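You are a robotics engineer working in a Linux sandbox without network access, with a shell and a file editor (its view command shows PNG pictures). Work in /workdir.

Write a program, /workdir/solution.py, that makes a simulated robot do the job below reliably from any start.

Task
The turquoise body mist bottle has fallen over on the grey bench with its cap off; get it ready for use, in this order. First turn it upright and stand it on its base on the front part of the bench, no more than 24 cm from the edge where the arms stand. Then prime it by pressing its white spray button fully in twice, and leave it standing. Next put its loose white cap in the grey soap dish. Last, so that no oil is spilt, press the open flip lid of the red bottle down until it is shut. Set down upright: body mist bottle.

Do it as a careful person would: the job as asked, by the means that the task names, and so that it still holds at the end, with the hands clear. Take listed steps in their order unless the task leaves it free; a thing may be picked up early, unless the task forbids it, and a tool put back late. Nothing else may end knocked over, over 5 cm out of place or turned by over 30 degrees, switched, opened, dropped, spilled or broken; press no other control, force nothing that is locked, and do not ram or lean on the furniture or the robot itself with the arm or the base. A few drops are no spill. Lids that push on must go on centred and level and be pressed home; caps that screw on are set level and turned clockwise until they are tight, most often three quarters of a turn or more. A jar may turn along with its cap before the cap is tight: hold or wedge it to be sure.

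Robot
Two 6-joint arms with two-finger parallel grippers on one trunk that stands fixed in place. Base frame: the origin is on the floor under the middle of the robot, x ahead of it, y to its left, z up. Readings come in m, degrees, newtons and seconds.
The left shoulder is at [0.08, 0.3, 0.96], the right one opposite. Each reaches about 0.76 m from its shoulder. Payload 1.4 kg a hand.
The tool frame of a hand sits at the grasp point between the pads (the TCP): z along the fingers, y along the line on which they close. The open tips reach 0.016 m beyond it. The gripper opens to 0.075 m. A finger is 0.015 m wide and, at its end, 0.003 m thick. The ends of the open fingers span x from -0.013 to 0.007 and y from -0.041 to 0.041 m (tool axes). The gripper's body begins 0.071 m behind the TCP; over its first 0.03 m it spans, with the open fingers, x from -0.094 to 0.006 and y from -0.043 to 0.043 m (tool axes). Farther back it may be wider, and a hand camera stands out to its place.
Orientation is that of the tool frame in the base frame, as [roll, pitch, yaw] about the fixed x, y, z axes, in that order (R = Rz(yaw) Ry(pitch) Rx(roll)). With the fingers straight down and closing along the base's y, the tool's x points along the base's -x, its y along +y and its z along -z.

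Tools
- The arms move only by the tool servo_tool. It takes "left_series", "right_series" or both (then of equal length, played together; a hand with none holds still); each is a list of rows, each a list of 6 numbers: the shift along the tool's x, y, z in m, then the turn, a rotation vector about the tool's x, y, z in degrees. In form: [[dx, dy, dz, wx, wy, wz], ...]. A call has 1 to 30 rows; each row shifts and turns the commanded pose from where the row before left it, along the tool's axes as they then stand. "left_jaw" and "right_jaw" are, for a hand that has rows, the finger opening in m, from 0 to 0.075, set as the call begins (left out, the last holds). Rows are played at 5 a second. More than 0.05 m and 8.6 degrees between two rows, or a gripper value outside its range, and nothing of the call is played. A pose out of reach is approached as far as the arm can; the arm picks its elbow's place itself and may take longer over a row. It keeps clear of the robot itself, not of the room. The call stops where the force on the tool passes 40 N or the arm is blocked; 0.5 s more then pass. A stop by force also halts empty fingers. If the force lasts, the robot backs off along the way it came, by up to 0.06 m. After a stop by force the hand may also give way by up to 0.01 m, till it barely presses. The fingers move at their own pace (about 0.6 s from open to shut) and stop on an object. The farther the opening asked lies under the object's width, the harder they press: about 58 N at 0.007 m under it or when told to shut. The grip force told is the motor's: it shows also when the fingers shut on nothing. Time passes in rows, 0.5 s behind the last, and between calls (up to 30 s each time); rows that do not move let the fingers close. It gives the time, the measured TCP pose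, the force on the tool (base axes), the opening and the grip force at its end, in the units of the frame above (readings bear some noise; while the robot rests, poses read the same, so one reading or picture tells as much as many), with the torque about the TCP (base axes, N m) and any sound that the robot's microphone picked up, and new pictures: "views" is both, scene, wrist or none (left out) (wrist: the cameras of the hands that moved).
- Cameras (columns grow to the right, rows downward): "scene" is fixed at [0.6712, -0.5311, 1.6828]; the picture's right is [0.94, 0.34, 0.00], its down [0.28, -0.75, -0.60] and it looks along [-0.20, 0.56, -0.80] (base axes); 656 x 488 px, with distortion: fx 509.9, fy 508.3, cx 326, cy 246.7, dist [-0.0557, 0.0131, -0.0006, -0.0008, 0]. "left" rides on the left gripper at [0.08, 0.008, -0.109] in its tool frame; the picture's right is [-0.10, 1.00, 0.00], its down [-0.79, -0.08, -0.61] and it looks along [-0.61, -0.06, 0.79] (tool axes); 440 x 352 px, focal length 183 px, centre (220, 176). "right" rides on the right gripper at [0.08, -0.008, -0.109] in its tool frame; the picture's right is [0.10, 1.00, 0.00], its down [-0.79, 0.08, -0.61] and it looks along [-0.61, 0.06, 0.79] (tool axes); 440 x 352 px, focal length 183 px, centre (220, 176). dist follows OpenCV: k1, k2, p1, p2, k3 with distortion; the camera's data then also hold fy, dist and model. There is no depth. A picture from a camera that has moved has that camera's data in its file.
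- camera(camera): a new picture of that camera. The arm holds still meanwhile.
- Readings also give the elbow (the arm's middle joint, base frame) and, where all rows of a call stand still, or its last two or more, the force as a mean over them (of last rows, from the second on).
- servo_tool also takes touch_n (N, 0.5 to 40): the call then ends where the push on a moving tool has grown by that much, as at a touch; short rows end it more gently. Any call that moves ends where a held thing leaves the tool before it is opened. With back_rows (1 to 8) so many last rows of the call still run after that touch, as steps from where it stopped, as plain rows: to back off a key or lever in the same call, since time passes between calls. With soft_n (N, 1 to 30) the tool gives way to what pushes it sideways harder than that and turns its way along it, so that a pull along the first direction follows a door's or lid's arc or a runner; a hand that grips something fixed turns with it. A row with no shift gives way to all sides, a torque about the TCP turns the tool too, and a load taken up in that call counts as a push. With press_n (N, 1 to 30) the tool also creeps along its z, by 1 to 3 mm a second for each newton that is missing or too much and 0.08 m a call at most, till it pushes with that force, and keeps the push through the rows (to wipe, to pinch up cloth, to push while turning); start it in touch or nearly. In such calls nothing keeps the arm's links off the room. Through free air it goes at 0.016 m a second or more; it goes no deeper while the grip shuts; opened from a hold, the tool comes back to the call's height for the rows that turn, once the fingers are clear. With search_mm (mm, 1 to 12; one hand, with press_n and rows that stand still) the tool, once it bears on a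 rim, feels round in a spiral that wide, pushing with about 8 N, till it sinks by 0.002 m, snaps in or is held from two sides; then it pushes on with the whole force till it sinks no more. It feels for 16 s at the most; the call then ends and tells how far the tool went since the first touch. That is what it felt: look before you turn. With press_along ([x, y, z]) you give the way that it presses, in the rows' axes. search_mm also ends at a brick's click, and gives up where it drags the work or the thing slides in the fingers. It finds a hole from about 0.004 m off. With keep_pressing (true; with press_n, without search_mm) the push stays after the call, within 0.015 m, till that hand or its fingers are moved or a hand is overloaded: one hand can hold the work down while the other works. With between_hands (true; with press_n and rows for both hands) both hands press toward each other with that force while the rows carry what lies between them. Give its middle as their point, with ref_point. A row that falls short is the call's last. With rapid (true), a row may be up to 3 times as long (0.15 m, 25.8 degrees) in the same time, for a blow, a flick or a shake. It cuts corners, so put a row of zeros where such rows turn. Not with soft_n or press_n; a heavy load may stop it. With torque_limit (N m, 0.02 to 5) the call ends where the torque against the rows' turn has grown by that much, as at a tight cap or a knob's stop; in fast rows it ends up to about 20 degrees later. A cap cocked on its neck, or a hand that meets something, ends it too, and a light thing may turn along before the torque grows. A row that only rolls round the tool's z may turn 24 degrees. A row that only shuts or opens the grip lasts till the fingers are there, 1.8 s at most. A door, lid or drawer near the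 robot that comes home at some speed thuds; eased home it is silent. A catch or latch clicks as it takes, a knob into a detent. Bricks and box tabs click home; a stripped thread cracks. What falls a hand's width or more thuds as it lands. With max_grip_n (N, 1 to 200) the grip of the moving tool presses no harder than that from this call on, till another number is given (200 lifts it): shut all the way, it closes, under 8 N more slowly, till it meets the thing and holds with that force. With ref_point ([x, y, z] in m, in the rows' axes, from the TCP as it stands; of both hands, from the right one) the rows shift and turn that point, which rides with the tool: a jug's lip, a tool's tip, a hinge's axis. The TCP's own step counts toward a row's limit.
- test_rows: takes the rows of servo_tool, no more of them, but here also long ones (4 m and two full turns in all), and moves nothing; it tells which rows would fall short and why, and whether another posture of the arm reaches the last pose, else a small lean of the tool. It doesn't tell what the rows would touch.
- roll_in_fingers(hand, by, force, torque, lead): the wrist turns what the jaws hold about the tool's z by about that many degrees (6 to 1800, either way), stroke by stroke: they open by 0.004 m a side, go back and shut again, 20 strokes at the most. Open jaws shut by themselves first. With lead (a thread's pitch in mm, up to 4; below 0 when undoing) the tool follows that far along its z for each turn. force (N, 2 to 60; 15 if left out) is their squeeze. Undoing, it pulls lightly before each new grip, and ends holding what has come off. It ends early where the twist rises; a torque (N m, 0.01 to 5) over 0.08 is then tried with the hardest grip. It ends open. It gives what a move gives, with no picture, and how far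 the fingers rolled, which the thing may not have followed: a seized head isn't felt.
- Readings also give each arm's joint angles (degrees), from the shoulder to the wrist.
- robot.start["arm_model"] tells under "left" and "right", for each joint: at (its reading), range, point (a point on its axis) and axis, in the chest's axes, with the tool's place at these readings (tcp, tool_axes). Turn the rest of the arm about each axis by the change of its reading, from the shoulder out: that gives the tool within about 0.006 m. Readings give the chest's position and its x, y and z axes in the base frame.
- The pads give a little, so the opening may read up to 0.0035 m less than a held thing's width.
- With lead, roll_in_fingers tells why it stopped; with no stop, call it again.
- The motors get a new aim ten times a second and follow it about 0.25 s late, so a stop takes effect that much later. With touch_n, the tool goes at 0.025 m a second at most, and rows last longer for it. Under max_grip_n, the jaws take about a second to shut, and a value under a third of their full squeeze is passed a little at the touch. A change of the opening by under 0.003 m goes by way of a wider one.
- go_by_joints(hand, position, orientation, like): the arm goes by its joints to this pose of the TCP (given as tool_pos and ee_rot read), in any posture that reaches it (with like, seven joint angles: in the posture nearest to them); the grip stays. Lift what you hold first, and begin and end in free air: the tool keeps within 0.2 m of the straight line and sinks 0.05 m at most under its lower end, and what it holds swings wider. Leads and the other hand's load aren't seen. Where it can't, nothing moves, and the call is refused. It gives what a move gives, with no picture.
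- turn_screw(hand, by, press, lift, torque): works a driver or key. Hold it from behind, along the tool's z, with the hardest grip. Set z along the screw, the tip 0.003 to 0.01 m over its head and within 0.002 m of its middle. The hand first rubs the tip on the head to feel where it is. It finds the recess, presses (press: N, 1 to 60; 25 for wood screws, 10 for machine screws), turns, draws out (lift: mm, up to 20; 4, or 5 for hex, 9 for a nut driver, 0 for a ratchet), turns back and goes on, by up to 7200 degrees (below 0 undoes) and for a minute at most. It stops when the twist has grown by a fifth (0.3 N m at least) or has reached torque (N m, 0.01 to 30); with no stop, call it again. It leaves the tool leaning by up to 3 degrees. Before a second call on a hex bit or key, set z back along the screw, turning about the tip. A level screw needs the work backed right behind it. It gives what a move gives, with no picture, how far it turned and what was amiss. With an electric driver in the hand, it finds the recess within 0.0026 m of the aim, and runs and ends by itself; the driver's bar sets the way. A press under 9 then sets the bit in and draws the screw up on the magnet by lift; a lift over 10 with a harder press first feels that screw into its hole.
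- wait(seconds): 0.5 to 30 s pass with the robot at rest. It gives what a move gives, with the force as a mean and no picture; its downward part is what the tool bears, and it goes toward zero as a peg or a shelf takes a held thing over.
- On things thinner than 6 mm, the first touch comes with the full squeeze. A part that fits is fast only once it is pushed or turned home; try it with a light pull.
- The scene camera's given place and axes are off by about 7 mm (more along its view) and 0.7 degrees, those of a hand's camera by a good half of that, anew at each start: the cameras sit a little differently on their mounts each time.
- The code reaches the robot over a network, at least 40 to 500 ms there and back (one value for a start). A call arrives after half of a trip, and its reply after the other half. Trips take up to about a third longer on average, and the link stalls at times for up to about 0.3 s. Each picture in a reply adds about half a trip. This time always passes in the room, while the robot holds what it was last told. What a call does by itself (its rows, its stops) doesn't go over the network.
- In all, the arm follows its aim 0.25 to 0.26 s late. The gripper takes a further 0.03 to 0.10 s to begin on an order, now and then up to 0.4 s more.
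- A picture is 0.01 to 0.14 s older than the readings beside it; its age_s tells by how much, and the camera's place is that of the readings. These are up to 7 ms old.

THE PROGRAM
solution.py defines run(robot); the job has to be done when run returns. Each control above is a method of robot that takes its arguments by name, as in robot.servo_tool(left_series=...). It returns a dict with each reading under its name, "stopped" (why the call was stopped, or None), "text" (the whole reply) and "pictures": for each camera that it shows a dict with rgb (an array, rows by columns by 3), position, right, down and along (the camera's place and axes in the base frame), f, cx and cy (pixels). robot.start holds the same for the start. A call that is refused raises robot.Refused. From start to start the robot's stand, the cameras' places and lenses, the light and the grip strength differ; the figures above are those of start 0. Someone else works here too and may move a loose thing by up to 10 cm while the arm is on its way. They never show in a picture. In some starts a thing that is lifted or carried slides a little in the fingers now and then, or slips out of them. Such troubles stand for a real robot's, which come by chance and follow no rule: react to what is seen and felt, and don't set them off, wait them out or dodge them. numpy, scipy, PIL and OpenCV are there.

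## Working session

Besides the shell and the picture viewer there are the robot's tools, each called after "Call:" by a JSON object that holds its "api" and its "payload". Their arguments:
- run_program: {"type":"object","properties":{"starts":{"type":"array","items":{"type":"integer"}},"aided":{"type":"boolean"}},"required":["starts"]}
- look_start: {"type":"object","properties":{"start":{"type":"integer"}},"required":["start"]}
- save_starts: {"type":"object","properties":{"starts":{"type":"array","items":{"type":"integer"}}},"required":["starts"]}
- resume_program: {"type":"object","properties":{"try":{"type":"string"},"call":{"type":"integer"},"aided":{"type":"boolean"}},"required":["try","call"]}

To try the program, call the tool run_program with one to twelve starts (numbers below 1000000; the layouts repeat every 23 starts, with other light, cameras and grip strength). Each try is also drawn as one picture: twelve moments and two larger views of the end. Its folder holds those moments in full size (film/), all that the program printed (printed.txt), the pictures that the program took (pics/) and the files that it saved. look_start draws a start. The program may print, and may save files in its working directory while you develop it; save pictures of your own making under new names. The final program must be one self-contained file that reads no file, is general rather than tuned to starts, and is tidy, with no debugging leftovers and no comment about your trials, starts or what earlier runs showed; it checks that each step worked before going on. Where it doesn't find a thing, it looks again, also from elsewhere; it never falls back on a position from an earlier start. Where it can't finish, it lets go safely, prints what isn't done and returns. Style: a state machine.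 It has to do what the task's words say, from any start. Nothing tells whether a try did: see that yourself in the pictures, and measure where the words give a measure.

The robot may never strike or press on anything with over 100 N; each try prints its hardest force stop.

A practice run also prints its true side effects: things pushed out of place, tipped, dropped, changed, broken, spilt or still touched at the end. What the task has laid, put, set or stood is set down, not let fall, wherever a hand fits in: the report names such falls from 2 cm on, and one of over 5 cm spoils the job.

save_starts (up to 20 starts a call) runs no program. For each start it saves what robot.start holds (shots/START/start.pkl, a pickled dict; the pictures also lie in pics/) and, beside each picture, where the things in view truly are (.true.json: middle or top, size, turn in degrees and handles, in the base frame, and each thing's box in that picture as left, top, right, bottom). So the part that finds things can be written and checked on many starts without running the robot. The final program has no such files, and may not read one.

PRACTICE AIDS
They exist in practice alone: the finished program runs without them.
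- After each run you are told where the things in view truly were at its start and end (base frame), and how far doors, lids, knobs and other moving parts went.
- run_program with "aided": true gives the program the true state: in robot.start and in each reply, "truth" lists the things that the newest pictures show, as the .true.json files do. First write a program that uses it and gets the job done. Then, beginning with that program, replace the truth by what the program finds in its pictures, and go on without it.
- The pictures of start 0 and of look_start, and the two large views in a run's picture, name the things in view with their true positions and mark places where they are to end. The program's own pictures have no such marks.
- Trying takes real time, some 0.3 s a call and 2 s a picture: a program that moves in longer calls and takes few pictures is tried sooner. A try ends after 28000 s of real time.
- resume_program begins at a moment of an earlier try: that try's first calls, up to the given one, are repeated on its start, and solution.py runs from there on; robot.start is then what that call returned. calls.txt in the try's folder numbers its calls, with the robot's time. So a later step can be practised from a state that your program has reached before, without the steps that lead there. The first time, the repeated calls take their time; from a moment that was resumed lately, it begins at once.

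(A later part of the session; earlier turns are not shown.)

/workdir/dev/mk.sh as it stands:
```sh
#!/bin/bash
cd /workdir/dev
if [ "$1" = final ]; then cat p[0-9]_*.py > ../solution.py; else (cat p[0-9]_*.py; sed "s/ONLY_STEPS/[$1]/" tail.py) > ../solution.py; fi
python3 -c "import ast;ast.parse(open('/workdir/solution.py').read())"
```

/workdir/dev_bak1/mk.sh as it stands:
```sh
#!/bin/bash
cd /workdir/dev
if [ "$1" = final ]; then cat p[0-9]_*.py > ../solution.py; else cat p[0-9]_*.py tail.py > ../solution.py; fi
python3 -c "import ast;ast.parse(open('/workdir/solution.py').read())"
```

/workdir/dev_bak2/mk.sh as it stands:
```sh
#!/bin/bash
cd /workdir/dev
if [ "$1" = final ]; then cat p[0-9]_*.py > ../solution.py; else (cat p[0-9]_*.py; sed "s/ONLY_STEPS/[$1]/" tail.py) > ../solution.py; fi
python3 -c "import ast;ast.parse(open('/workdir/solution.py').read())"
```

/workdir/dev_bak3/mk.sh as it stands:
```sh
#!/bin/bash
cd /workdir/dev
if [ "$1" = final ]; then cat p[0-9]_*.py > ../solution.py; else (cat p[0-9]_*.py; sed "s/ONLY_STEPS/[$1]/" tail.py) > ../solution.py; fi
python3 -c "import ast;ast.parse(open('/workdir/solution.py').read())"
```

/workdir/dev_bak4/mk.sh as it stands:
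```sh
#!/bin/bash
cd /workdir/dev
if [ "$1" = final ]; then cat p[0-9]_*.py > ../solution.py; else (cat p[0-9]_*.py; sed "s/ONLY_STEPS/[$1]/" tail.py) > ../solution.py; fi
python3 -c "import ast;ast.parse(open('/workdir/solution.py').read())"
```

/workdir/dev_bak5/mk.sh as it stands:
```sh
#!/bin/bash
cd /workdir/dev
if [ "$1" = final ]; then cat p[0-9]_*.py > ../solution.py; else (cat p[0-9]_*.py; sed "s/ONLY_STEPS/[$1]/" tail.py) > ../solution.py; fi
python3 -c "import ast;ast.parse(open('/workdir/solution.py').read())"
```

Call:
{"api": "run_program", "payload": {"starts": [5524,6635,7746,8857,9968,10079,21180,32291,43402,54513,65624,76735]}}

```text
start 5524: the program ran to its end; ended at 443 s after 179 calls; force stops 0; side effects: none; picture: runs/042_start5524/film.png
truly, at the start (base frame, m): body mist bottle middle [0.599, 0.23, 0.872], turned -90.0 degrees; bench front top [0.648, 0.0, 0.85], turned -180.0 degrees; body mist spray button middle [0.506, 0.23, 0.872], slid to -0.0 (shut 0.0, open 0.005); spray cap middle [0.62, -0.11, 0.874], turned -180.0 degrees; soap dish middle [0.72, -0.2, 0.862], turned -180.0 degrees; hair oil flip lid middle [0.72, 0.003, 1.031], turned to 60.0 degrees (shut 0.0, open 150.0); soap sliver middle [0.72, -0.2, 0.863], turned -174.0 degrees; hair oil bottle middle [0.72, -0.01, 0.932], turned 0.0 degrees
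truly, at the end (base frame, m): body mist bottle middle [0.586, 0.337, 0.931], turned 20.0 degrees; bench front top [0.648, 0.0, 0.85], turned -180.0 degrees; body mist spray button middle [0.586, 0.337, 1.024], slid to -0.0 (shut 0.0, open 0.005); spray cap middle [0.719, -0.194, 0.89], turned -172.0 degrees; soap dish middle [0.72, -0.2, 0.862], turned 180.0 degrees; hair oil flip lid middle [0.72, -0.01, 1.02], turned to -0.0 degrees (shut 0.0, open 150.0); soap sliver middle [0.721, -0.2, 0.863], turned -174.0 degrees
truly, parts that move: body mist spray button slides from 0 (shut) to 5 (open) mm: -0 at the start, -0 to 5 on the way, -0 at the end; hair oil flip lid turns from 0 (shut) to 150 (open) degrees: 60 at the start, -0 to 60 on the way, -0 at the end; top bench drawer slides from 0 (shut) to 475 (open) mm: -0 at the start, -0 to -0 on the way, -0 at the end; second bench drawer slides from 0 (shut) to 475 (open) mm: 0 at the start, 0 to 0 on the way, 0 at the end; conditioner pump slides from 0 (shut) to 14 (open) mm: -0 at the start, -0 to -0 on the way, -0 at the end; left bench cupboard door turns from 0 (shut) to 108 (open) degrees: 0 at the start, 0 to 0 on the way, 0 at the end
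pick_cap: no hand can take the cap to its place
pick_cap: no hand can take the cap to its place
The cap was let go in the soap dish, but no camera makes it out there.
The job is done.

start 6635: the program ran to its end; ended at 263 s after 111 calls; force stops 0; side effects: none; picture: runs/042_start6635/film.png
truly, at the start (base frame, m): body mist bottle middle [0.549, 0.23, 0.872], turned -90.0 degrees; bench front top [0.598, 0.0, 0.85], turned -180.0 degrees; body mist spray button middle [0.456, 0.23, 0.872], slid to -0.0 (shut 0.0, open 0.005); spray cap middle [0.57, -0.11, 0.874], turned -180.0 degrees; soap dish middle [0.67, -0.2, 0.862], turned -180.0 degrees; hair oil flip lid middle [0.67, 0.003, 1.031], turned to 60.0 degrees (shut 0.0, open 150.0); soap sliver middle [0.67, -0.2, 0.863], turned -174.0 degrees; hair oil bottle middle [0.67, -0.01, 0.932], turned 0.0 degrees; top bench drawer middle [0.727, 0.502, 0.729], slid to -0.0 (shut 0.0, open 0.475)
truly, at the end (base frame, m): body mist bottle middle [0.539, 0.338, 0.931], turned 21.0 degrees; bench front top [0.598, 0.0, 0.85], turned -180.0 degrees; body mist spray button middle [0.539, 0.338, 1.024], slid to -0.0 (shut 0.0, open 0.005); spray cap middle [0.678, -0.194, 0.89], turned 179.0 degrees; soap dish middle [0.67, -0.2, 0.862], turned -180.0 degrees; hair oil flip lid middle [0.67, -0.01, 1.02], turned to -0.0 degrees (shut 0.0, open 150.0); soap sliver middle [0.676, -0.199, 0.863], turned -175.0 degrees
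truly, parts that move: body mist spray button slides from 0 (shut) to 5 (open) mm: -0 at the start, -0 to 5 on the way, -0 at the end; hair oil flip lid turns from 0 (shut) to 150 (open) degrees: 60 at the start, -0 to 60 on the way, -0 at the end; top bench drawer slides from 0 (shut) to 475 (open) mm: -0 at the start, -0 to -0 on the way, -0 at the end; second bench drawer slides from 0 (shut) to 475 (open) mm: 0 at the start, 0 to 0 on the way, 0 at the end; conditioner pump slides from 0 (shut) to 14 (open) mm: -0 at the start, -0 to -0 on the way, -0 at the end
The job is done.

start 7746: the program ran to its end; ended at 360 s after 139 calls; force stops 0; side effects: none; picture: runs/042_start7746/film.png
truly, at the start (base frame, m): body mist bottle middle [0.549, 0.18, 0.872], turned -90.0 degrees; bench front top [0.598, -0.05, 0.85], turned -180.0 degrees; body mist spray button middle [0.456, 0.18, 0.872], slid to -0.0 (shut 0.0, open 0.005); spray cap middle [0.57, -0.16, 0.874], turned -180.0 degrees; soap dish middle [0.67, -0.25, 0.862], turned -180.0 degrees; hair oil flip lid middle [0.67, -0.047, 1.031], turned to 60.0 degrees (shut 0.0, open 150.0); soap sliver middle [0.67, -0.25, 0.863], turned -174.0 degrees; hair oil bottle middle [0.67, -0.06, 0.932], turned 0.0 degrees; top bench drawer middle [0.727, 0.452, 0.729], slid to -0.0 (shut 0.0, open 0.475); rolled towel middle [0.619, -0.385, 0.513], turned -87.0 degrees
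truly, at the end (base frame, m): body mist bottle middle [0.543, 0.327, 0.931], turned 151.0 degrees; bench front top [0.598, -0.05, 0.85], turned -180.0 degrees; body mist spray button middle [0.543, 0.327, 1.024], slid to -0.0 (shut 0.0, open 0.005); spray cap middle [0.677, -0.243, 0.89], turned 180.0 degrees; soap dish middle [0.67, -0.25, 0.862], turned -180.0 degrees; hair oil flip lid middle [0.67, -0.06, 1.02], turned to -0.0 degrees (shut 0.0, open 150.0); soap sliver middle [0.674, -0.25, 0.863], turned -174.0 degrees; hair oil bottle middle [0.67, -0.06, 0.932], turned 0.0 degrees
truly, parts that move: body mist spray button slides from 0 (shut) to 5 (open) mm: -0 at the start, -0 to 5 on the way, -0 at the end; hair oil flip lid turns from 0 (shut) to 150 (open) degrees: 60 at the start, -0 to 60 on the way, -0 at the end; top bench drawer slides from 0 (shut) to 475 (open) mm: -0 at the start, -0 to -0 on the way, -0 at the end; second bench drawer slides from 0 (shut) to 475 (open) mm: 0 at the start, 0 to 0 on the way, 0 at the end; conditioner pump slides from 0 (shut) to 14 (open) mm: -0 at the start, -0 to -0 on the way, -0 at the end
The cap was let go in the soap dish, but no camera makes it out there.
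The job is done.

start 8857: the program ran to its end; ended at 226 s after 102 calls; force stops 0; side effects: none; picture: runs/042_start8857/film.png
truly, at the start (base frame, m): body mist bottle middle [0.549, 0.23, 0.872], turned -90.0 degrees; bench front top [0.598, 0.0, 0.85], turned -180.0 degrees; body mist spray button middle [0.456, 0.23, 0.872], slid to -0.0 (shut 0.0, open 0.005); spray cap middle [0.57, -0.11, 0.874], turned -180.0 degrees; soap dish middle [0.67, -0.2, 0.862], turned -180.0 degrees; hair oil flip lid middle [0.67, 0.003, 1.031], turned to 60.0 degrees (shut 0.0, open 150.0); soap sliver middle [0.67, -0.2, 0.863], turned -174.0 degrees; hair oil bottle middle [0.67, -0.01, 0.932], turned 0.0 degrees; top bench drawer middle [0.727, 0.502, 0.729], slid to -0.0 (shut 0.0, open 0.475)
truly, at the end (base frame, m): body mist bottle middle [0.542, 0.272, 0.931], turned 11.0 degrees; bench front top [0.598, 0.0, 0.85], turned -180.0 degrees; body mist spray button middle [0.542, 0.272, 1.024], slid to -0.0 (shut 0.0, open 0.005); spray cap middle [0.674, -0.194, 0.89], turned 179.0 degrees; soap dish middle [0.67, -0.2, 0.862], turned 180.0 degrees; hair oil flip lid middle [0.67, -0.01, 1.02], turned to -0.0 degrees (shut 0.0, open 150.0); soap sliver middle [0.674, -0.199, 0.863], turned -174.0 degrees
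truly, parts that move: body mist spray button slides from 0 (shut) to 5 (open) mm: -0 at the start, -0 to 5 on the way, -0 at the end; hair oil flip lid turns from 0 (shut) to 150 (open) degrees: 60 at the start, -0 to 60 on the way, -0 at the end; top bench drawer slides from 0 (shut) to 475 (open) mm: -0 at the start, -0 to -0 on the way, -0 at the end; second bench drawer slides from 0 (shut) to 475 (open) mm: 0 at the start, 0 to 0 on the way, 0 at the end; conditioner pump slides from 0 (shut) to 14 (open) mm: -0 at the start, -0 to -0 on the way, -0 at the end
The job is done.

start 9968: the program ran to its end; ended at 292 s after 119 calls; force stops 0; side effects: none; picture: runs/042_start9968/film.png
truly, at the start (base frame, m): body mist bottle middle [0.549, 0.18, 0.872], turned -90.0 degrees; bench front top [0.598, -0.05, 0.85], turned -180.0 degrees; body mist spray button middle [0.456, 0.18, 0.872], slid to -0.0 (shut 0.0, open 0.005); spray cap middle [0.57, -0.16, 0.874], turned -180.0 degrees; soap dish middle [0.67, -0.25, 0.862], turned -180.0 degrees; hair oil flip lid middle [0.67, -0.047, 1.031], turned to 60.0 degrees (shut 0.0, open 150.0); soap sliver middle [0.67, -0.25, 0.863], turned -174.0 degrees; hair oil bottle middle [0.67, -0.06, 0.932], turned 0.0 degrees; top bench drawer middle [0.727, 0.452, 0.729], slid to -0.0 (shut 0.0, open 0.475)
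truly, at the end (base frame, m): body mist bottle middle [0.543, 0.266, 0.931], turned 12.0 degrees; bench front top [0.598, -0.05, 0.85], turned -180.0 degrees; body mist spray button middle [0.543, 0.266, 1.024], slid to -0.0 (shut 0.0, open 0.005); spray cap middle [0.675, -0.249, 0.89], turned 167.0 degrees; soap dish middle [0.67, -0.25, 0.862], turned 180.0 degrees; hair oil flip lid middle [0.67, -0.06, 1.02], turned to -0.0 degrees (shut 0.0, open 150.0); soap sliver middle [0.672, -0.25, 0.863], turned -174.0 degrees; hair oil bottle middle [0.67, -0.06, 0.932], turned 0.0 degrees
truly, parts that move: body mist spray button slides from 0 (shut) to 5 (open) mm: -0 at the start, -0 to 5 on the way, -0 at the end; hair oil flip lid turns from 0 (shut) to 150 (open) degrees: 60 at the start, -0 to 60 on the way, -0 at the end; top bench drawer slides from 0 (shut) to 475 (open) mm: -0 at the start, -0 to -0 on the way, -0 at the end; second bench drawer slides from 0 (shut) to 475 (open) mm: 0 at the start, 0 to 0 on the way, 0 at the end; conditioner pump slides from 0 (shut) to 14 (open) mm: -0 at the start, -0 to -0 on the way, -0 at the end; left bench cupboard door turns from 0 (shut) to 108 (open) degrees: 0 at the start, 0 to 0 on the way, 0 at the end
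The job is done.

start 10079: the program ran to its end; ended at 281 s after 122 calls; force stops 0; side effects: none; picture: runs/042_start10079/film.png
truly, at the start (base frame, m): body mist bottle middle [0.549, 0.23, 0.872], turned -90.0 degrees; bench front top [0.598, 0.0, 0.85], turned -180.0 degrees; body mist spray button middle [0.456, 0.23, 0.872], slid to -0.0 (shut 0.0, open 0.005); spray cap middle [0.57, -0.11, 0.874], turned -180.0 degrees; soap dish middle [0.67, -0.2, 0.862], turned -180.0 degrees; hair oil flip lid middle [0.67, 0.003, 1.031], turned to 60.0 degrees (shut 0.0, open 150.0); soap sliver middle [0.67, -0.2, 0.863], turned -174.0 degrees; hair oil bottle middle [0.67, -0.01, 0.932], turned 0.0 degrees; top bench drawer middle [0.727, 0.502, 0.729], slid to -0.0 (shut 0.0, open 0.475)
truly, at the end (base frame, m): body mist bottle middle [0.528, 0.21, 0.931], turned 163.0 degrees; bench front top [0.598, 0.0, 0.85], turned -180.0 degrees; body mist spray button middle [0.528, 0.21, 1.024], slid to -0.0 (shut 0.0, open 0.005); spray cap middle [0.675, -0.2, 0.89], turned 170.0 degrees; soap dish middle [0.67, -0.2, 0.862], turned 180.0 degrees; hair oil flip lid middle [0.67, -0.01, 1.02], turned to -0.0 degrees (shut 0.0, open 150.0); soap sliver middle [0.675, -0.2, 0.863], turned -174.0 degrees
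truly, parts that move: body mist spray button slides from 0 (shut) to 5 (open) mm: -0 at the start, -0 to 5 on the way, -0 at the end; hair oil flip lid turns from 0 (shut) to 150 (open) degrees: 60 at the start, -0 to 60 on the way, -0 at the end; top bench drawer slides from 0 (shut) to 475 (open) mm: -0 at the start, -0 to -0 on the way, -0 at the end; second bench drawer slides from 0 (shut) to 475 (open) mm: 0 at the start, 0 to 0 on the way, 0 at the end; conditioner pump slides from 0 (shut) to 14 (open) mm: -0 at the start, -0 to -0 on the way, -0 at the end; left bench cupboard door turns from 0 (shut) to 108 (open) degrees: 0 at the start, 0 to 0 on the way, 0 at the end
pick_mist: the body mist bottle is not where it was seen
The job is done.

start 21180: the program ran to its end; ended at 244 s after 109 calls; force stops 0; side effects: none; picture: runs/042_start21180/film.png
truly, at the start (base frame, m): body mist bottle middle [0.549, 0.23, 0.872], turned -90.0 degrees; bench front top [0.598, 0.0, 0.85], turned -180.0 degrees; body mist spray button middle [0.456, 0.23, 0.872], slid to -0.0 (shut 0.0, open 0.005); spray cap middle [0.57, -0.11, 0.874], turned -180.0 degrees; soap dish middle [0.67, -0.2, 0.862], turned -180.0 degrees; hair oil flip lid middle [0.67, 0.003, 1.031], turned to 60.0 degrees (shut 0.0, open 150.0); soap sliver middle [0.67, -0.2, 0.863], turned -174.0 degrees; hair oil bottle middle [0.67, -0.01, 0.932], turned 0.0 degrees; top bench drawer middle [0.727, 0.502, 0.729], slid to -0.0 (shut 0.0, open 0.475)
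truly, at the end (base frame, m): body mist bottle middle [0.539, 0.325, 0.931], turned 151.0 degrees; bench front top [0.598, 0.0, 0.85], turned -180.0 degrees; body mist spray button middle [0.539, 0.325, 1.024], slid to -0.0 (shut 0.0, open 0.005); spray cap middle [0.668, -0.195, 0.89], turned 159.0 degrees; soap dish middle [0.67, -0.2, 0.862], turned -180.0 degrees; hair oil flip lid middle [0.67, -0.01, 1.02], turned to -0.0 degrees (shut 0.0, open 150.0); soap sliver middle [0.673, -0.2, 0.863], turned -174.0 degrees
truly, parts that move: body mist spray button slides from 0 (shut) to 5 (open) mm: -0 at the start, -0 to 5 on the way, -0 at the end; hair oil flip lid turns from 0 (shut) to 150 (open) degrees: 60 at the start, -0 to 60 on the way, -0 at the end; top bench drawer slides from 0 (shut) to 475 (open) mm: -0 at the start, -0 to -0 on the way, -0 at the end; second bench drawer slides from 0 (shut) to 475 (open) mm: 0 at the start, 0 to 0 on the way, 0 at the end; conditioner pump slides from 0 (shut) to 14 (open) mm: -0 at the start, -0 to -0 on the way, -0 at the end; left bench cupboard door turns from 0 (shut) to 108 (open) degrees: 0 at the start, 0 to 0 on the way, 0 at the end
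The job is done.

start 32291: the program ran to its end; ended at 253 s after 108 calls; force stops 0; side effects: none; picture: runs/042_start32291/film.png
truly, at the start (base frame, m): body mist bottle middle [0.549, 0.23, 0.872], turned -90.0 degrees; bench front top [0.598, 0.0, 0.85], turned -180.0 degrees; body mist spray button middle [0.456, 0.23, 0.872], slid to -0.0 (shut 0.0, open 0.005); spray cap middle [0.57, -0.11, 0.874], turned -180.0 degrees; soap dish middle [0.67, -0.2, 0.862], turned -180.0 degrees; hair oil flip lid middle [0.67, 0.003, 1.031], turned to 60.0 degrees (shut 0.0, open 150.0); soap sliver middle [0.67, -0.2, 0.863], turned -174.0 degrees; hair oil bottle middle [0.67, -0.01, 0.932], turned 0.0 degrees; top bench drawer middle [0.727, 0.502, 0.729], slid to -0.0 (shut 0.0, open 0.475)
truly, at the end (base frame, m): body mist bottle middle [0.543, 0.329, 0.931], turned 150.0 degrees; bench front top [0.598, 0.0, 0.85], turned -180.0 degrees; body mist spray button middle [0.543, 0.329, 1.024], slid to -0.0 (shut 0.0, open 0.005); spray cap middle [0.676, -0.201, 0.89], turned 169.0 degrees; soap dish middle [0.67, -0.2, 0.862], turned 180.0 degrees; hair oil flip lid middle [0.67, -0.01, 1.02], turned to -0.0 degrees (shut 0.0, open 150.0); soap sliver middle [0.673, -0.199, 0.863], turned -174.0 degrees
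truly, parts that move: body mist spray button slides from 0 (shut) to 5 (open) mm: -0 at the start, -0 to 5 on the way, -0 at the end; hair oil flip lid turns from 0 (shut) to 150 (open) degrees: 60 at the start, -0 to 60 on the way, -0 at the end; top bench drawer slides from 0 (shut) to 475 (open) mm: -0 at the start, -0 to -0 on the way, -0 at the end; second bench drawer slides from 0 (shut) to 475 (open) mm: 0 at the start, 0 to 0 on the way, 0 at the end; conditioner pump slides from 0 (shut) to 14 (open) mm: -0 at the start, -0 to -0 on the way, -0 at the end; left bench cupboard door turns from 0 (shut) to 108 (open) degrees: 0 at the start, 0 to 0 on the way, 0 at the end
The job is done.

start 43402: the program ran to its end; ended at 256 s after 113 calls; force stops 0; side effects: none; picture: runs/042_start43402/film.png
truly, at the start (base frame, m): body mist bottle middle [0.599, 0.23, 0.872], turned -90.0 degrees; bench front top [0.648, 0.0, 0.85], turned -180.0 degrees; body mist spray button middle [0.506, 0.23, 0.872], slid to -0.0 (shut 0.0, open 0.005); spray cap middle [0.62, -0.11, 0.874], turned -180.0 degrees; soap dish middle [0.72, -0.2, 0.862], turned -180.0 degrees; hair oil flip lid middle [0.72, 0.003, 1.031], turned to 60.0 degrees (shut 0.0, open 150.0); soap sliver middle [0.72, -0.2, 0.863], turned -174.0 degrees; hair oil bottle middle [0.72, -0.01, 0.932], turned 0.0 degrees
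truly, at the end (base frame, m): body mist bottle middle [0.594, 0.329, 0.931], turned 151.0 degrees; bench front top [0.648, 0.0, 0.85], turned -180.0 degrees; body mist spray button middle [0.594, 0.329, 1.024], slid to -0.0 (shut 0.0, open 0.005); spray cap middle [0.727, -0.192, 0.89], turned -179.0 degrees; soap dish middle [0.72, -0.2, 0.862], turned -180.0 degrees; hair oil flip lid middle [0.72, -0.01, 1.02], turned to -0.0 degrees (shut 0.0, open 150.0); soap sliver middle [0.722, -0.2, 0.863], turned -174.0 degrees
truly, parts that move: body mist spray button slides from 0 (shut) to 5 (open) mm: -0 at the start, -0 to 5 on the way, -0 at the end; hair oil flip lid turns from 0 (shut) to 150 (open) degrees: 60 at the start, -0 to 60 on the way, -0 at the end; top bench drawer slides from 0 (shut) to 475 (open) mm: -0 at the start, -0 to -0 on the way, -0 at the end; second bench drawer slides from 0 (shut) to 475 (open) mm: 0 at the start, 0 to 0 on the way, 0 at the end; conditioner pump slides from 0 (shut) to 14 (open) mm: -0 at the start, -0 to -0 on the way, -0 at the end
The job is done.

start 54513: the program ran to its end; ended at 268 s after 108 calls; force stops 0; side effects: none; picture: runs/042_start54513/film.png
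truly, at the start (base frame, m): body mist bottle middle [0.549, 0.18, 0.872], turned -90.0 degrees; bench front top [0.598, -0.05, 0.85], turned -180.0 degrees; body mist spray button middle [0.456, 0.18, 0.872], slid to -0.0 (shut 0.0, open 0.005); spray cap middle [0.57, -0.16, 0.874], turned -180.0 degrees; soap dish middle [0.67, -0.25, 0.862], turned -180.0 degrees; hair oil flip lid middle [0.67, -0.047, 1.031], turned to 60.0 degrees (shut 0.0, open 150.0); soap sliver middle [0.67, -0.25, 0.863], turned -174.0 degrees; hair oil bottle middle [0.67, -0.06, 0.932], turned 0.0 degrees; top bench drawer middle [0.727, 0.452, 0.729], slid to -0.0 (shut 0.0, open 0.475)
truly, at the end (base frame, m): body mist bottle middle [0.549, 0.272, 0.931], turned 13.0 degrees; bench front top [0.598, -0.05, 0.85], turned -180.0 degrees; body mist spray button middle [0.549, 0.272, 1.024], slid to -0.0 (shut 0.0, open 0.005); spray cap middle [0.674, -0.245, 0.89], turned -178.0 degrees; soap dish middle [0.67, -0.25, 0.862], turned 180.0 degrees; hair oil flip lid middle [0.67, -0.06, 1.02], turned to -0.0 degrees (shut 0.0, open 150.0); soap sliver middle [0.675, -0.249, 0.863], turned -174.0 degrees; hair oil bottle middle [0.67, -0.06, 0.932], turned 0.0 degrees
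truly, parts that move: body mist spray button slides from 0 (shut) to 5 (open) mm: -0 at the start, -0 to 5 on the way, -0 at the end; hair oil flip lid turns from 0 (shut) to 150 (open) degrees: 60 at the start, -0 to 60 on the way, -0 at the end; top bench drawer slides from 0 (shut) to 475 (open) mm: -0 at the start, -0 to -0 on the way, -0 at the end; second bench drawer slides from 0 (shut) to 475 (open) mm: 0 at the start, 0 to 0 on the way, 0 at the end; conditioner pump slides from 0 (shut) to 14 (open) mm: -0 at the start, -0 to -0 on the way, -0 at the end
The job is done.

start 65624: the program ran to its end; ended at 232 s after 111 calls; force stops 0; side effects: none; picture: runs/042_start65624/film.png
truly, at the start (base frame, m): body mist bottle middle [0.549, 0.23, 0.872], turned -90.0 degrees; bench front top [0.598, 0.0, 0.85], turned -180.0 degrees; body mist spray button middle [0.456, 0.23, 0.872], slid to -0.0 (shut 0.0, open 0.005); spray cap middle [0.57, -0.11, 0.874], turned -180.0 degrees; soap dish middle [0.67, -0.2, 0.862], turned -180.0 degrees; hair oil flip lid middle [0.67, 0.003, 1.031], turned to 60.0 degrees (shut 0.0, open 150.0); soap sliver middle [0.67, -0.2, 0.863], turned -174.0 degrees; hair oil bottle middle [0.67, -0.01, 0.932], turned 0.0 degrees; top bench drawer middle [0.727, 0.502, 0.729], slid to -0.0 (shut 0.0, open 0.475)
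truly, at the end (base frame, m): body mist bottle middle [0.546, 0.325, 0.931], turned 149.0 degrees; bench front top [0.598, 0.0, 0.85], turned -180.0 degrees; body mist spray button middle [0.546, 0.325, 1.024], slid to -0.0 (shut 0.0, open 0.005); spray cap middle [0.672, -0.201, 0.89], turned 170.0 degrees; soap dish middle [0.67, -0.2, 0.862], turned 180.0 degrees; hair oil flip lid middle [0.67, -0.01, 1.02], turned to -0.0 degrees (shut 0.0, open 150.0); soap sliver middle [0.672, -0.2, 0.863], turned -174.0 degrees
truly, parts that move: body mist spray button slides from 0 (shut) to 5 (open) mm: -0 at the start, -0 to 5 on the way, -0 at the end; hair oil flip lid turns from 0 (shut) to 150 (open) degrees: 60 at the start, -0 to 60 on the way, -0 at the end; top bench drawer slides from 0 (shut) to 475 (open) mm: -0 at the start, -0 to -0 on the way, -0 at the end; second bench drawer slides from 0 (shut) to 475 (open) mm: 0 at the start, 0 to 0 on the way, 0 at the end; conditioner pump slides from 0 (shut) to 14 (open) mm: -0 at the start, -0 to -0 on the way, -0 at the end; left bench cupboard door turns from 0 (shut) to 108 (open) degrees: 0 at the start, 0 to 0 on the way, 0 at the end
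The job is done.

start 76735: the program ran to its end; ended at 255 s after 110 calls; force stops 0; side effects: none; picture: runs/042_start76735/film.png
truly, at the start (base frame, m): body mist bottle middle [0.599, 0.23, 0.872], turned -90.0 degrees; bench front top [0.648, 0.0, 0.85], turned -180.0 degrees; body mist spray button middle [0.506, 0.23, 0.872], slid to -0.0 (shut 0.0, open 0.005); spray cap middle [0.62, -0.11, 0.874], turned -180.0 degrees; soap dish middle [0.72, -0.2, 0.862], turned -180.0 degrees; hair oil flip lid middle [0.72, 0.003, 1.031], turned to 60.0 degrees (shut 0.0, open 150.0); soap sliver middle [0.72, -0.2, 0.863], turned -174.0 degrees; hair oil bottle middle [0.72, -0.01, 0.932], turned 0.0 degrees
truly, at the end (base frame, m): body mist bottle middle [0.587, 0.301, 0.931], turned -111.0 degrees; bench front top [0.648, 0.0, 0.85], turned -180.0 degrees; body mist spray button middle [0.587, 0.301, 1.024], slid to -0.0 (shut 0.0, open 0.005); spray cap middle [0.719, -0.197, 0.89], turned 179.0 degrees; soap dish middle [0.72, -0.2, 0.862], turned 180.0 degrees; hair oil flip lid middle [0.72, -0.01, 1.02], turned to -0.0 degrees (shut 0.0, open 150.0); soap sliver middle [0.722, -0.2, 0.863], turned -174.0 degrees
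truly, parts that move: body mist spray button slides from 0 (shut) to 5 (open) mm: -0 at the start, -0 to 5 on the way, -0 at the end; hair oil flip lid turns from 0 (shut) to 150 (open) degrees: 60 at the start, -0 to 60 on the way, -0 at the end; top bench drawer slides from 0 (shut) to 475 (open) mm: -0 at the start, -0 to -0 on the way, -0 at the end; second bench drawer slides from 0 (shut) to 475 (open) mm: 0 at the start, 0 to 0 on the way, 0 at the end; conditioner pump slides from 0 (shut) to 14 (open) mm: -0 at the start, -0 to -0 on the way, -0 at the end
The job is done.
```

```bash
cd /workdir; dev/mk.sh 2
```

```text
(no output)
```

Call:
{"api": "run_program", "payload": {"starts": [5524,7746,3302], "aided": true}}

```text
start 5524: the program ran to its end; ended at 64 s after 29 calls; force stops 0; side effects: none; picture: runs/043_start5524/film.png
truly, at the start (base frame, m): body mist bottle middle [0.599, 0.23, 0.872], turned -90.0 degrees; bench front top [0.648, 0.0, 0.85], turned -180.0 degrees; body mist spray button middle [0.506, 0.23, 0.872], slid to -0.0 (shut 0.0, open 0.005); spray cap middle [0.62, -0.11, 0.874], turned -180.0 degrees; soap dish middle [0.72, -0.2, 0.862], turned -180.0 degrees; hair oil flip lid middle [0.72, 0.003, 1.031], turned to 60.0 degrees (shut 0.0, open 150.0); soap sliver middle [0.72, -0.2, 0.863], turned -174.0 degrees; hair oil bottle middle [0.72, -0.01, 0.932], turned 0.0 degrees
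truly, at the end (base frame, m): body mist bottle middle [0.599, 0.23, 0.872], turned -90.0 degrees; bench front top [0.648, 0.0, 0.85], turned -180.0 degrees; body mist spray button middle [0.506, 0.23, 0.872], slid to -0.0 (shut 0.0, open 0.005); spray cap middle [0.72, -0.196, 0.89], turned -171.0 degrees; soap dish middle [0.72, -0.2, 0.862], turned 180.0 degrees; hair oil flip lid middle [0.72, 0.003, 1.031], turned to 60.0 degrees (shut 0.0, open 150.0); soap sliver middle [0.724, -0.2, 0.863], turned -174.0 degrees
truly, parts that move: body mist spray button slides from 0 (shut) to 5 (open) mm: -0 at the start, -0 to -0 on the way, -0 at the end; hair oil flip lid turns from 0 (shut) to 150 (open) degrees: 60 at the start, 60 to 60 on the way, 60 at the end; conditioner pump slides from 0 (shut) to 14 (open) mm: -0 at the start, -0 to -0 on the way, -0 at the end; left bench cupboard door turns from 0 (shut) to 108 (open) degrees: 0 at the start, 0 to 0 on the way, 0 at the end
The job is done.

start 7746: the program ran to its end; ended at 63 s after 26 calls; force stops 0; side effects: none; picture: runs/043_start7746/film.png
truly, at the start (base frame, m): body mist bottle middle [0.549, 0.18, 0.872], turned -90.0 degrees; bench front top [0.598, -0.05, 0.85], turned -180.0 degrees; body mist spray button middle [0.456, 0.18, 0.872], slid to -0.0 (shut 0.0, open 0.005); spray cap middle [0.57, -0.16, 0.874], turned -180.0 degrees; soap dish middle [0.67, -0.25, 0.862], turned -180.0 degrees; hair oil flip lid middle [0.67, -0.047, 1.031], turned to 60.0 degrees (shut 0.0, open 150.0); soap sliver middle [0.67, -0.25, 0.863], turned -174.0 degrees; hair oil bottle middle [0.67, -0.06, 0.932], turned 0.0 degrees; top bench drawer middle [0.727, 0.452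, 0.729], slid to -0.0 (shut 0.0, open 0.475); rolled towel middle [0.619, -0.385, 0.513], turned -87.0 degrees
truly, at the end (base frame, m): body mist bottle middle [0.549, 0.18, 0.872], turned -90.0 degrees; bench front top [0.598, -0.05, 0.85], turned -180.0 degrees; body mist spray button middle [0.456, 0.18, 0.872], slid to -0.0 (shut 0.0, open 0.005); spray cap middle [0.675, -0.246, 0.89], turned 180.0 degrees; soap dish middle [0.67, -0.25, 0.862], turned -180.0 degrees; hair oil flip lid middle [0.67, -0.047, 1.031], turned to 60.0 degrees (shut 0.0, open 150.0); soap sliver middle [0.674, -0.249, 0.863], turned -174.0 degrees; hair oil bottle middle [0.67, -0.06, 0.932], turned 0.0 degrees
truly, parts that move: body mist spray button slides from 0 (shut) to 5 (open) mm: -0 at the start, -0 to -0 on the way, -0 at the end; hair oil flip lid turns from 0 (shut) to 150 (open) degrees: 60 at the start, 60 to 60 on the way, 60 at the end; top bench drawer slides from 0 (shut) to 475 (open) mm: -0 at the start, -0 to -0 on the way, -0 at the end; conditioner pump slides from 0 (shut) to 14 (open) mm: -0 at the start, -0 to -0 on the way, -0 at the end; left bench cupboard door turns from 0 (shut) to 108 (open) degrees: 0 at the start, 0 to 0 on the way, 0 at the end
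The job is done.

start 3302: the program ran to its end; ended at 184 s after 66 calls; force stops 0; side effects: none; picture: runs/043_start3302/film.png
truly, at the start (base frame, m): body mist bottle middle [0.599, 0.23, 0.872], turned -90.0 degrees; bench front top [0.648, 0.0, 0.85], turned -180.0 degrees; body mist spray button middle [0.506, 0.23, 0.872], slid to -0.0 (shut 0.0, open 0.005); spray cap middle [0.62, -0.11, 0.874], turned -180.0 degrees; soap dish middle [0.72, -0.2, 0.862], turned -180.0 degrees; hair oil flip lid middle [0.72, 0.003, 1.031], turned to 60.0 degrees (shut 0.0, open 150.0); soap sliver middle [0.72, -0.2, 0.863], turned -174.0 degrees; hair oil bottle middle [0.72, -0.01, 0.932], turned 0.0 degrees
truly, at the end (base frame, m): body mist bottle middle [0.599, 0.23, 0.872], turned -90.0 degrees; bench front top [0.648, 0.0, 0.85], turned -180.0 degrees; body mist spray button middle [0.506, 0.23, 0.872], slid to -0.0 (shut 0.0, open 0.005); spray cap middle [0.718, -0.2, 0.89], turned 167.0 degrees; soap dish middle [0.72, -0.2, 0.862], turned -180.0 degrees; hair oil flip lid middle [0.72, 0.003, 1.031], turned to 60.0 degrees (shut 0.0, open 150.0); soap sliver middle [0.723, -0.2, 0.863], turned -174.0 degrees
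truly, parts that move: body mist spray button slides from 0 (shut) to 5 (open) mm: -0 at the start, -0 to -0 on the way, -0 at the end; hair oil flip lid turns from 0 (shut) to 150 (open) degrees: 60 at the start, 60 to 60 on the way, 60 at the end; conditioner pump slides from 0 (shut) to 14 (open) mm: -0 at the start, -0 to -0 on the way, -0 at the end; left bench cupboard door turns from 0 (shut) to 108 (open) degrees: 0 at the start, 0 to 0 on the way, 0 at the end
The cap was let go in the soap dish, but no camera makes it out there.
The job is done.
```

```bash
cd /workdir; cp final_a.py solution.py; for s in 5524 7746 3302; do echo == $s; grep -v "miss\|search \(body\|red\)\|park\|begin" runs/043_start$s/dbg.txt | sed 's/ M\[.*//' | cut -c1-120 | head -48; done
```

```text
== 5524
    search soap dish st0 sup0.82 seen1.00 p[ 721. -199.  850.] tilt0.3 az180 err[ 0.8  1.1 -0.4]
    search cap st0 sup0.77 seen1.00 p[ 621. -110.  850.] tilt0.2 az0 err[0.8 0.4 0.5]
  6 t14 pick_cap/take/approach/travel r n21 [542.5 -92.7 930.9] g64.0  |
    track cap st0 sup0.74 seen1.00 p[ 623. -116.  843.] tilt4.3 az0 err[ 2.8 -4.4 -6.9]
  8 t17 pick_cap/take/close_in/glide r n6 [554.6 -99.6 916. ] g64.0  |
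  9 t19 pick_cap/take/close_in/glide r n10 [ 587.1 -108.7  895.2] g64.0  |
    track cap st0 sup0.72 seen1.00 p[ 628. -115.  842.] tilt4.1 az0 err[ 7.7 -3.  -7.8]
 11 t21 pick_cap/take/close_in/glide r n5 [ 594.1 -106.6  894.1] g64.0  |
 12 t24 pick_cap/take/close_in/glide r n10 [ 627.7 -114.4  873.1] g64.0  |
 13 t28 pick_cap/take/grip r n6 [ 630.5 -113.4  874.8] g32.0  |
 14 t30 pick_cap/take/glide r n8 [ 630.7 -114.9  896.7] g32.0  |
 15 t33 place_cap/carry r n14 [ 727.4 -204.   925.8] g32.0  |
    track soap dish st0 sup0.51 seen0.93 p[ 725. -203.  841.] tilt3.1 az-177 err[ 5.3 -2.7 -8.6]
    held cap st0 sup0.65 seen0.56 p[ 723. -205.  895.] tilt4.6 az10 err[ 6.1 -0.5 -6.5]
      slid [ 2.  -1.  -4.6] swung 1.1
 17 t37 place_cap/lower_onto/glide r n8 [ 726.6 -196.4  902.4] g32.0  |
 18 t40 place_cap/lower_onto/settle r n13 [ 727.1 -198.3  902.6] g32.0  |
 19 t43 place_cap/lower_onto/settle r n13 [ 726.9 -199.   898.1] g32.0  |
 20 t45 place_cap/lower_onto/lower/glide r n5 [ 726.5 -196.6  896. ] g32.0  |
 21 t46 place_cap/lower_onto/lower/glide r n5 [ 726.2 -196.6  892.2] g32.0  |
 22 t48 place_cap/lower_onto/lower/glide r n5 [ 727.  -196.7  889.1] g32.0  |
 23 t50 place_cap/lower_onto/lower/glide r n5 [ 727.7 -196.5  889.2] g32.0  |
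 24 t51 place_cap/lower_onto/lower/glide r n5 [ 729.5 -196.1  888.8] g32.0  |
 25 t52 place_cap/relax r n2 [ 730.3 -197.3  889.3] g32.0  |
 26 t54 place_cap/let_go/grip r n6 [ 730.2 -197.5  889.2] g64.7  |
 27 t57 place_cap/let_go/draw_back r n13 [ 677.9 -191.5  924.7] g64.7  |
    search soap dish st0 sup0.54 seen1.00 p[ 721. -199.  850.] tilt0.1 az-0 err[ 0.9  0.9 -0.1]
    search cap st0 sup0.67 seen1.00 p[ 732. -188.  850.] tilt0.4 az0 err[ 11.4   7.7 -15.2]
!! The job is done.
cpu 7.054308803
== 7746
    search soap dish st0 sup0.61 seen1.00 p[ 668. -251.  850.] tilt0.1 az0 err[-2.1 -1.4 -0.2]
    search cap st0 sup0.73 seen1.00 p[ 569. -163.  850.] tilt0.3 az0 err[-1.  -2.8  0.4]
  6 t15 pick_cap/take/approach/travel r n21 [ 501.3 -141.8  940.8] g64.0  |
    track cap st0 sup0.75 seen1.00 p[ 572. -151.  858.] tilt4.6 az-0 err[-0.   8.2  7.9]
  8 t19 pick_cap/take/close_in/glide r n10 [ 539.7 -146.4  917.4] g64.0  |
    track cap st0 sup0.75 seen1.00 p[ 571. -154.  857.] tilt4.0 az-0 err[-0.3  5.5  7.2]
 10 t23 pick_cap/take/close_in/glide r n10 [ 568.9 -155.7  890.4] g64.0  |
 11 t27 pick_cap/take/grip r n6 [ 570.6 -156.   890.9] g32.8  |
 12 t30 pick_cap/take/glide r n8 [ 571.  -156.   912.6] g32.8  |
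 13 t33 place_cap/carry r n14 [ 665.9 -246.6  943.9] g32.8  |
    track soap dish st0 sup0.55 seen1.00 p[ 680. -247.  856.] tilt2.3 az1 err[9.1 2.6 6.4]
    held cap st0 sup0.77 seen0.59 p[ 667. -244.  910.] tilt3.2 az-0 err[2.4 0.3 8.5]
      slid [ 0.9  0.2 -0.6] swung 1.9
 15 t38 place_cap/lower_onto/glide r n9 [ 672.  -252.2  920.7] g32.8  |
 16 t41 place_cap/lower_onto/settle r n13 [ 672.4 -251.4  917.7] g32.8  |
 17 t43 place_cap/lower_onto/lower/glide r n5 [ 673.  -251.2  916.3] g32.8  |
 18 t45 place_cap/lower_onto/lower/glide r n5 [ 672.5 -251.5  912.3] g32.8  |
 19 t47 place_cap/lower_onto/lower/glide r n5 [ 672.5 -251.5  907.6] g32.8  |
 20 t49 place_cap/lower_onto/lower/glide r n5 [ 673.8 -251.3  907.7] g32.8  |
 21 t51 place_cap/lower_onto/lower/glide r n5 [ 675.8 -250.7  907.6] g32.8  |
 22 t52 place_cap/relax r n2 [ 676.2 -249.5  908.6] g32.8  |
 23 t54 place_cap/let_go/grip r n6 [ 676.2 -249.6  908.8] g64.7  |
 24 t58 place_cap/let_go/draw_back r n13 [ 630.6 -238.4  955.5] g64.7  |
    search cap st0 sup0.66 seen1.00 p[ 668. -248.  851.] tilt0.2 az0 err[ -6.9  -1.5 -14.8]
!! The job is done.
cpu 4.820741032
== 3302
    search soap dish st0 sup0.71 seen1.00 p[ 729. -207.  851.] tilt0.3 az2 err[ 9.4 -6.7  0.5]
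  6 t14 review/need/look_round/travel l n18 [ 460.1  179.7 1101.5] g75.0  |
  9 t23 pick_cap/need/look_round/travel l n18 [ 458.4  179.7 1097.7] g75.0  |
    search cap st1 sup0.32 seen1.00 p[520. 298. 867.] tilt89.8 az-89 err[-99.1 383.4  -6.8]
 13 t33 pick_cap/need/look_round/travel r n18 [ 459.6 -179.8 1100.4] g75.0  |
    search cap st0 sup0.73 seen1.00 p[621. -97. 861.] tilt2.7 az-0 err[ 0.5 12.  11.1]
 16 t43 pick_cap/take/approach/travel r n21 [ 545.4 -123.7  936.4] g64.0  |
    track cap st0 sup0.71 seen1.00 p[ 622. -105.  858.] tilt4.3 az-0 err[1.  3.8 8.4]
 18 t47 pick_cap/take/close_in/glide r n11 [ 586.4 -119.1  911.3] g64.0  |
    track cap st0 sup0.69 seen1.00 p[ 623. -107.  858.] tilt6.9 az-0 err[0.8 1.5 8.1]
 20 t50 pick_cap/take/close_in/glide r n9 [ 620.7 -109.5  892.7] g64.0  |
 21 t55 pick_cap/take/grip r n6 [ 623.  -109.7  893.8] g32.0  |
 22 t57 pick_cap/take/glide r n8 [ 623.3 -110.1  915.8] g32.0  |
 23 t61 place_cap/carry r n14 [ 726.7 -221.5  935.4] g32.0  |
    track soap dish st0 sup0.50 seen1.00 p[ 726. -200.  856.] tilt2.0 az1 err[6.1 0.1 6.4]
    held cap st0 sup0.62 seen0.59 p[ 725. -218.  898.] tilt3.8 az-10 err[ 1.1 -3.6  7.8]
      slid [ 4.1  0.4 -2.8] swung 4.0
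 25 t65 place_cap/lower_onto/glide r n8 [ 720.9 -203.5  919.3] g32.0  |
 26 t66 place_cap/lower_onto/lower/glide r n5 [ 721.  -203.3  916.1] g32.0  |
 27 t68 place_cap/lower_onto/lower/glide r n5 [ 720.7 -203.7  912.6] g32.0  |
 28 t70 place_cap/lower_onto/lower/glide r n5 [ 720.5 -203.8  910.6] g32.0  |
 29 t72 place_cap/lower_onto/lower/glide r n5 [ 721.1 -204.4  910.2] g32.0  |
 30 t74 place_cap/lower_onto/lower/glide r n5 [ 723.1 -204.5  909.9] g32.0  |
 31 t75 place_cap/relax r n2 [ 723.6 -203.9  911.2] g32.0  |
 32 t77 place_cap/let_go/grip r n6 [ 723.1 -204.5  910.6] g64.0  |
 33 t80 place_cap/let_go/draw_back r n13 [ 672.6 -213.8  950.2] g64.0  |
    search soap dish st0 sup0.53 seen1.00 p[ 731. -209.  850.] tilt0.1 az178 err[11.3 -9.   0. ]
 36 t92 review/need/look_round/travel l n18 [ 459.6  178.3 1100.6] g75.0  |
 39 t101 review/check_cap/look_round/travel l n18 [ 458.   180.2 1098.4] g75.0  |
    search cap st1 sup0.30 seen1.00 p[522. 299. 865.] tilt89.6 az-89 err[-196.1  474.6  -24.7]
    search soap dish st0 sup0.54 seen1.00 p[ 731. -208.  850.] tilt0.1 az1 err[11.4 -7.7 -0.1]
 43 t111 review/check_cap/look_round/travel r n18 [ 459.8 -178.  1101. ] g64.0  |
    search soap dish st0 sup0.44 seen1.00 p[ 726. -186.  854.] tilt2.9 az4 err[ 5.3 14.   3.6]
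    search cap st0 sup0.78 seen1.00 p[ 722. -186.  868.] tilt4.2 az-0 err[ 2.9 12.5  2.9]
    search soap dish st0 sup0.55 seen1.00 p[ 731. -208.  850.] tilt0.1 az1 err[11.3 -7.7 -0.1]
 47 t124 review/check_cap/look_round/travel l n30 [ 600.9  134.7 1089.6] g75.0  |
 48 t126 review/check_cap/look_round/travel l n8 [ 619.2   59.5 1148.1] g75.0  |
    search soap dish st0 sup0.26 seen0.95 p[ 756. -103.  851.] tilt0.0 az110 err[36.4 96.9  1. ]
    search cap st1 sup0.29 seen0.70 p[676. -99. 862.] tilt89.6 az31 err[-21.2 113.5 -28. ]
    search soap dish st0 sup0.51 seen1.00 p[ 731. -208.  850.] tilt0.1 az1 err[11.4 -7.7 -0.1]
 53 t143 review/check_cap/look_round/travel r n30 [ 604.8 -133.5 1092.6] g64.0  |
 54 t146 review/check_cap/look_round/travel r n8 [ 620.4  -59.9 1151.1] g64.0  |
    search soap dish st0 sup0.64 seen0.40 p[ 732. -188.  841.] tilt0.8 az1 err[12.  11.4 -9.3]
    search cap st0 sup0.63 seen0.47 p[ 724. -189.  851.] tilt3.2 az0 err[  6.3  12.4 -14.3]
    search soap dish st0 sup0.57 seen1.00 p[ 731. -208.  850.] tilt0.1 az1 err[11.1 -7.8 -0. ]
 59 t163 review/check_cap/look_round/travel l n27 [ 639.4  280.2 1148.9] g75.0  |
    search cap st0 sup0.48 seen0.50 p[658. 233. 851.] tilt5.1 az0 err[-59.3 431.  -14.9]
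    search soap dish st0 sup0.52 seen1.00 p[ 732. -208.  850.] tilt0.1 az1 err[11.6 -7.7 -0.1]
```

```bash
cd /workdir; ls runs/042_start5524/pics | grep png | paste -s; ls runs/042_start7746/pics | grep png | paste -s; grep camera runs/042_start5524/calls.txt | awk '{printf "%s:%s ",$1,$2}'; echo; cat runs/042_start5524/pics/$(ls runs/042_start5524/pics | grep json | tail -1) | head -c 700; cat dev/dv.py | head -30
```

```text
000_left.png	000_right.png	000_scene.png	006_scene.png	009_left.png	013_left.png	024_left.png	033_left.png	040_scene.png	043_left.png	046_left.png	050_left.png	060_left.png	073_scene.png	076_right.png	079_right.png	086_right.png	103_scene.png	105_left.png	106_scene.png	109_right.png	110_scene.png	115_left.png	116_scene.png	122_right.png	123_scene.png	126_scene.png	128_left.png	129_scene.png	132_right.png	133_scene.png	138_left.png	139_scene.png	145_right.png	146_scene.png	149_scene.png	151_left.png	152_scene.png	155_right.png	156_scene.png	160_left.png	161_scene.png	167_right.png	168_scene.png	173_left.png	174_scene.png	177_right.png	178_scene.png	182_left.png	186_left.png	188_left.png	193_left.png	195_left.png	197_left.png	199_left.png	206_left.png	209_scene.png
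000_left.png	000_right.png	000_scene.png	006_scene.png	009_left.png	013_left.png	023_left.png	035_left.png	042_scene.png	045_left.png	047_left.png	051_left.png	062_left.png	076_scene.png	078_right.png	081_right.png	087_right.png	101_scene.png	103_left.png	104_scene.png	107_right.png	108_scene.png	113_left.png	114_scene.png	120_right.png	121_scene.png	127_left.png	128_scene.png	133_right.png	134_scene.png	137_left.png	142_left.png	146_left.png	148_left.png	152_left.png	154_left.png	157_left.png	159_left.png	161_left.png	167_left.png	171_scene.png
5:7.1 7:15.1 10:21.5 18:43.4 25:53.5 30:67.2 32:72.7 35:77.7 38:82.1 46:95.5 56:117.1 58:123.7 61:128.6 66:141.2 80:175.2 82:181.2 83:181.5 86:190.7 87:191.1 91:205.2 92:205.6 97:224.6 98:225.2 101:236.9 103:242.8 104:243.1 107:252.4 108:252.8 112:267.0 113:267.3 118:286.0 119:286.6 122:299.2 124:305.2 125:305.5 128:315.1 129:315.5 133:330.1 134:330.7 139:350.4 140:351.1 145:368.9 146:369.0 149:382.3 150:382.6 154:399.7 157:405.6 159:408.1 164:418.1 166:420.0 168:422.0 170:423.9 176:433.9 179:443.4 
{"position": [0.1466, -0.4385, 1.6573], "right": [0.7639, -0.6453, 0.0], "down": [-0.4352, -0.5152, -0.7384], "along": [0.4765, 0.5641, -0.6744], "f": 619.3, "cx": 326.0, "cy": 246.7, "fy": 617.3, "dist": [-0.0557, 0.0131, -0.0006, -0.0008, 0], "model": "radial", "age_s": 0.026}import pickle,json,glob,sys,os
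sys.path.append('/workdir')
from mont import mont
for f in sorted(glob.glob('/workdir/dev/p[0-9]_*.py')): exec(compile(open(f).read(),f,'exec'))
np.set_printoptions(precision=4,suppress=True,linewidth=170)
def shot(s):
    T={}
    for c in ['scene','left','right']:
        for t in json.load(open(f'/workdir/shots/{s}/pics/000_{c}.true.json'))['things']: T.setdefault(t['name'],t)
    return pickle.load(open(f'/workdir/shots/{s}/start.pkl','rb')),T
def draw(view,items,size=300,margin=12,gamma=.7):
    L=[(outline(view,parts,pose),pose) for parts,pose in items]
    px=np.concatenate([view.project(p.at(l.points)) for l,p in L]); ok=view.sees(px)
    q=px[ok] if ok.any() else px
    c=(q.min(0)+q.max(0))/2; h=np.ptp(q,axis=0).max()/2+margin; k=size/2/h
    M=np.array([[k,0,size/2-k*c[0]],[0,k,size/2-k*c[1]]])
    im=cv2.warpAffine((255*np.clip(view.rgb[...,::-1]/255,0,1)**gamma).astype(np.uint8),M,(size,size),flags=cv2.INTER_CUBIC)
    for u,o in zip(px,ok): cv2.circle(im,tuple(int(a) for a in np.round((u-c)*k+size/2)),1,(0,255,0) if o else (255,0,255),-1)
    return im
def true_pose(T,n):
    t=T[n]; c=np.array(t['centre'])
    if n=='body mist bottle':
        R=axes(180,90) if t['tilt']>45 else np.eye(3); return Pose(c-R[:,2]*.081,R)
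    return Pose(np.r_[c[:2],t['foot_top_z'][0]],axes(t['yaw']))
```

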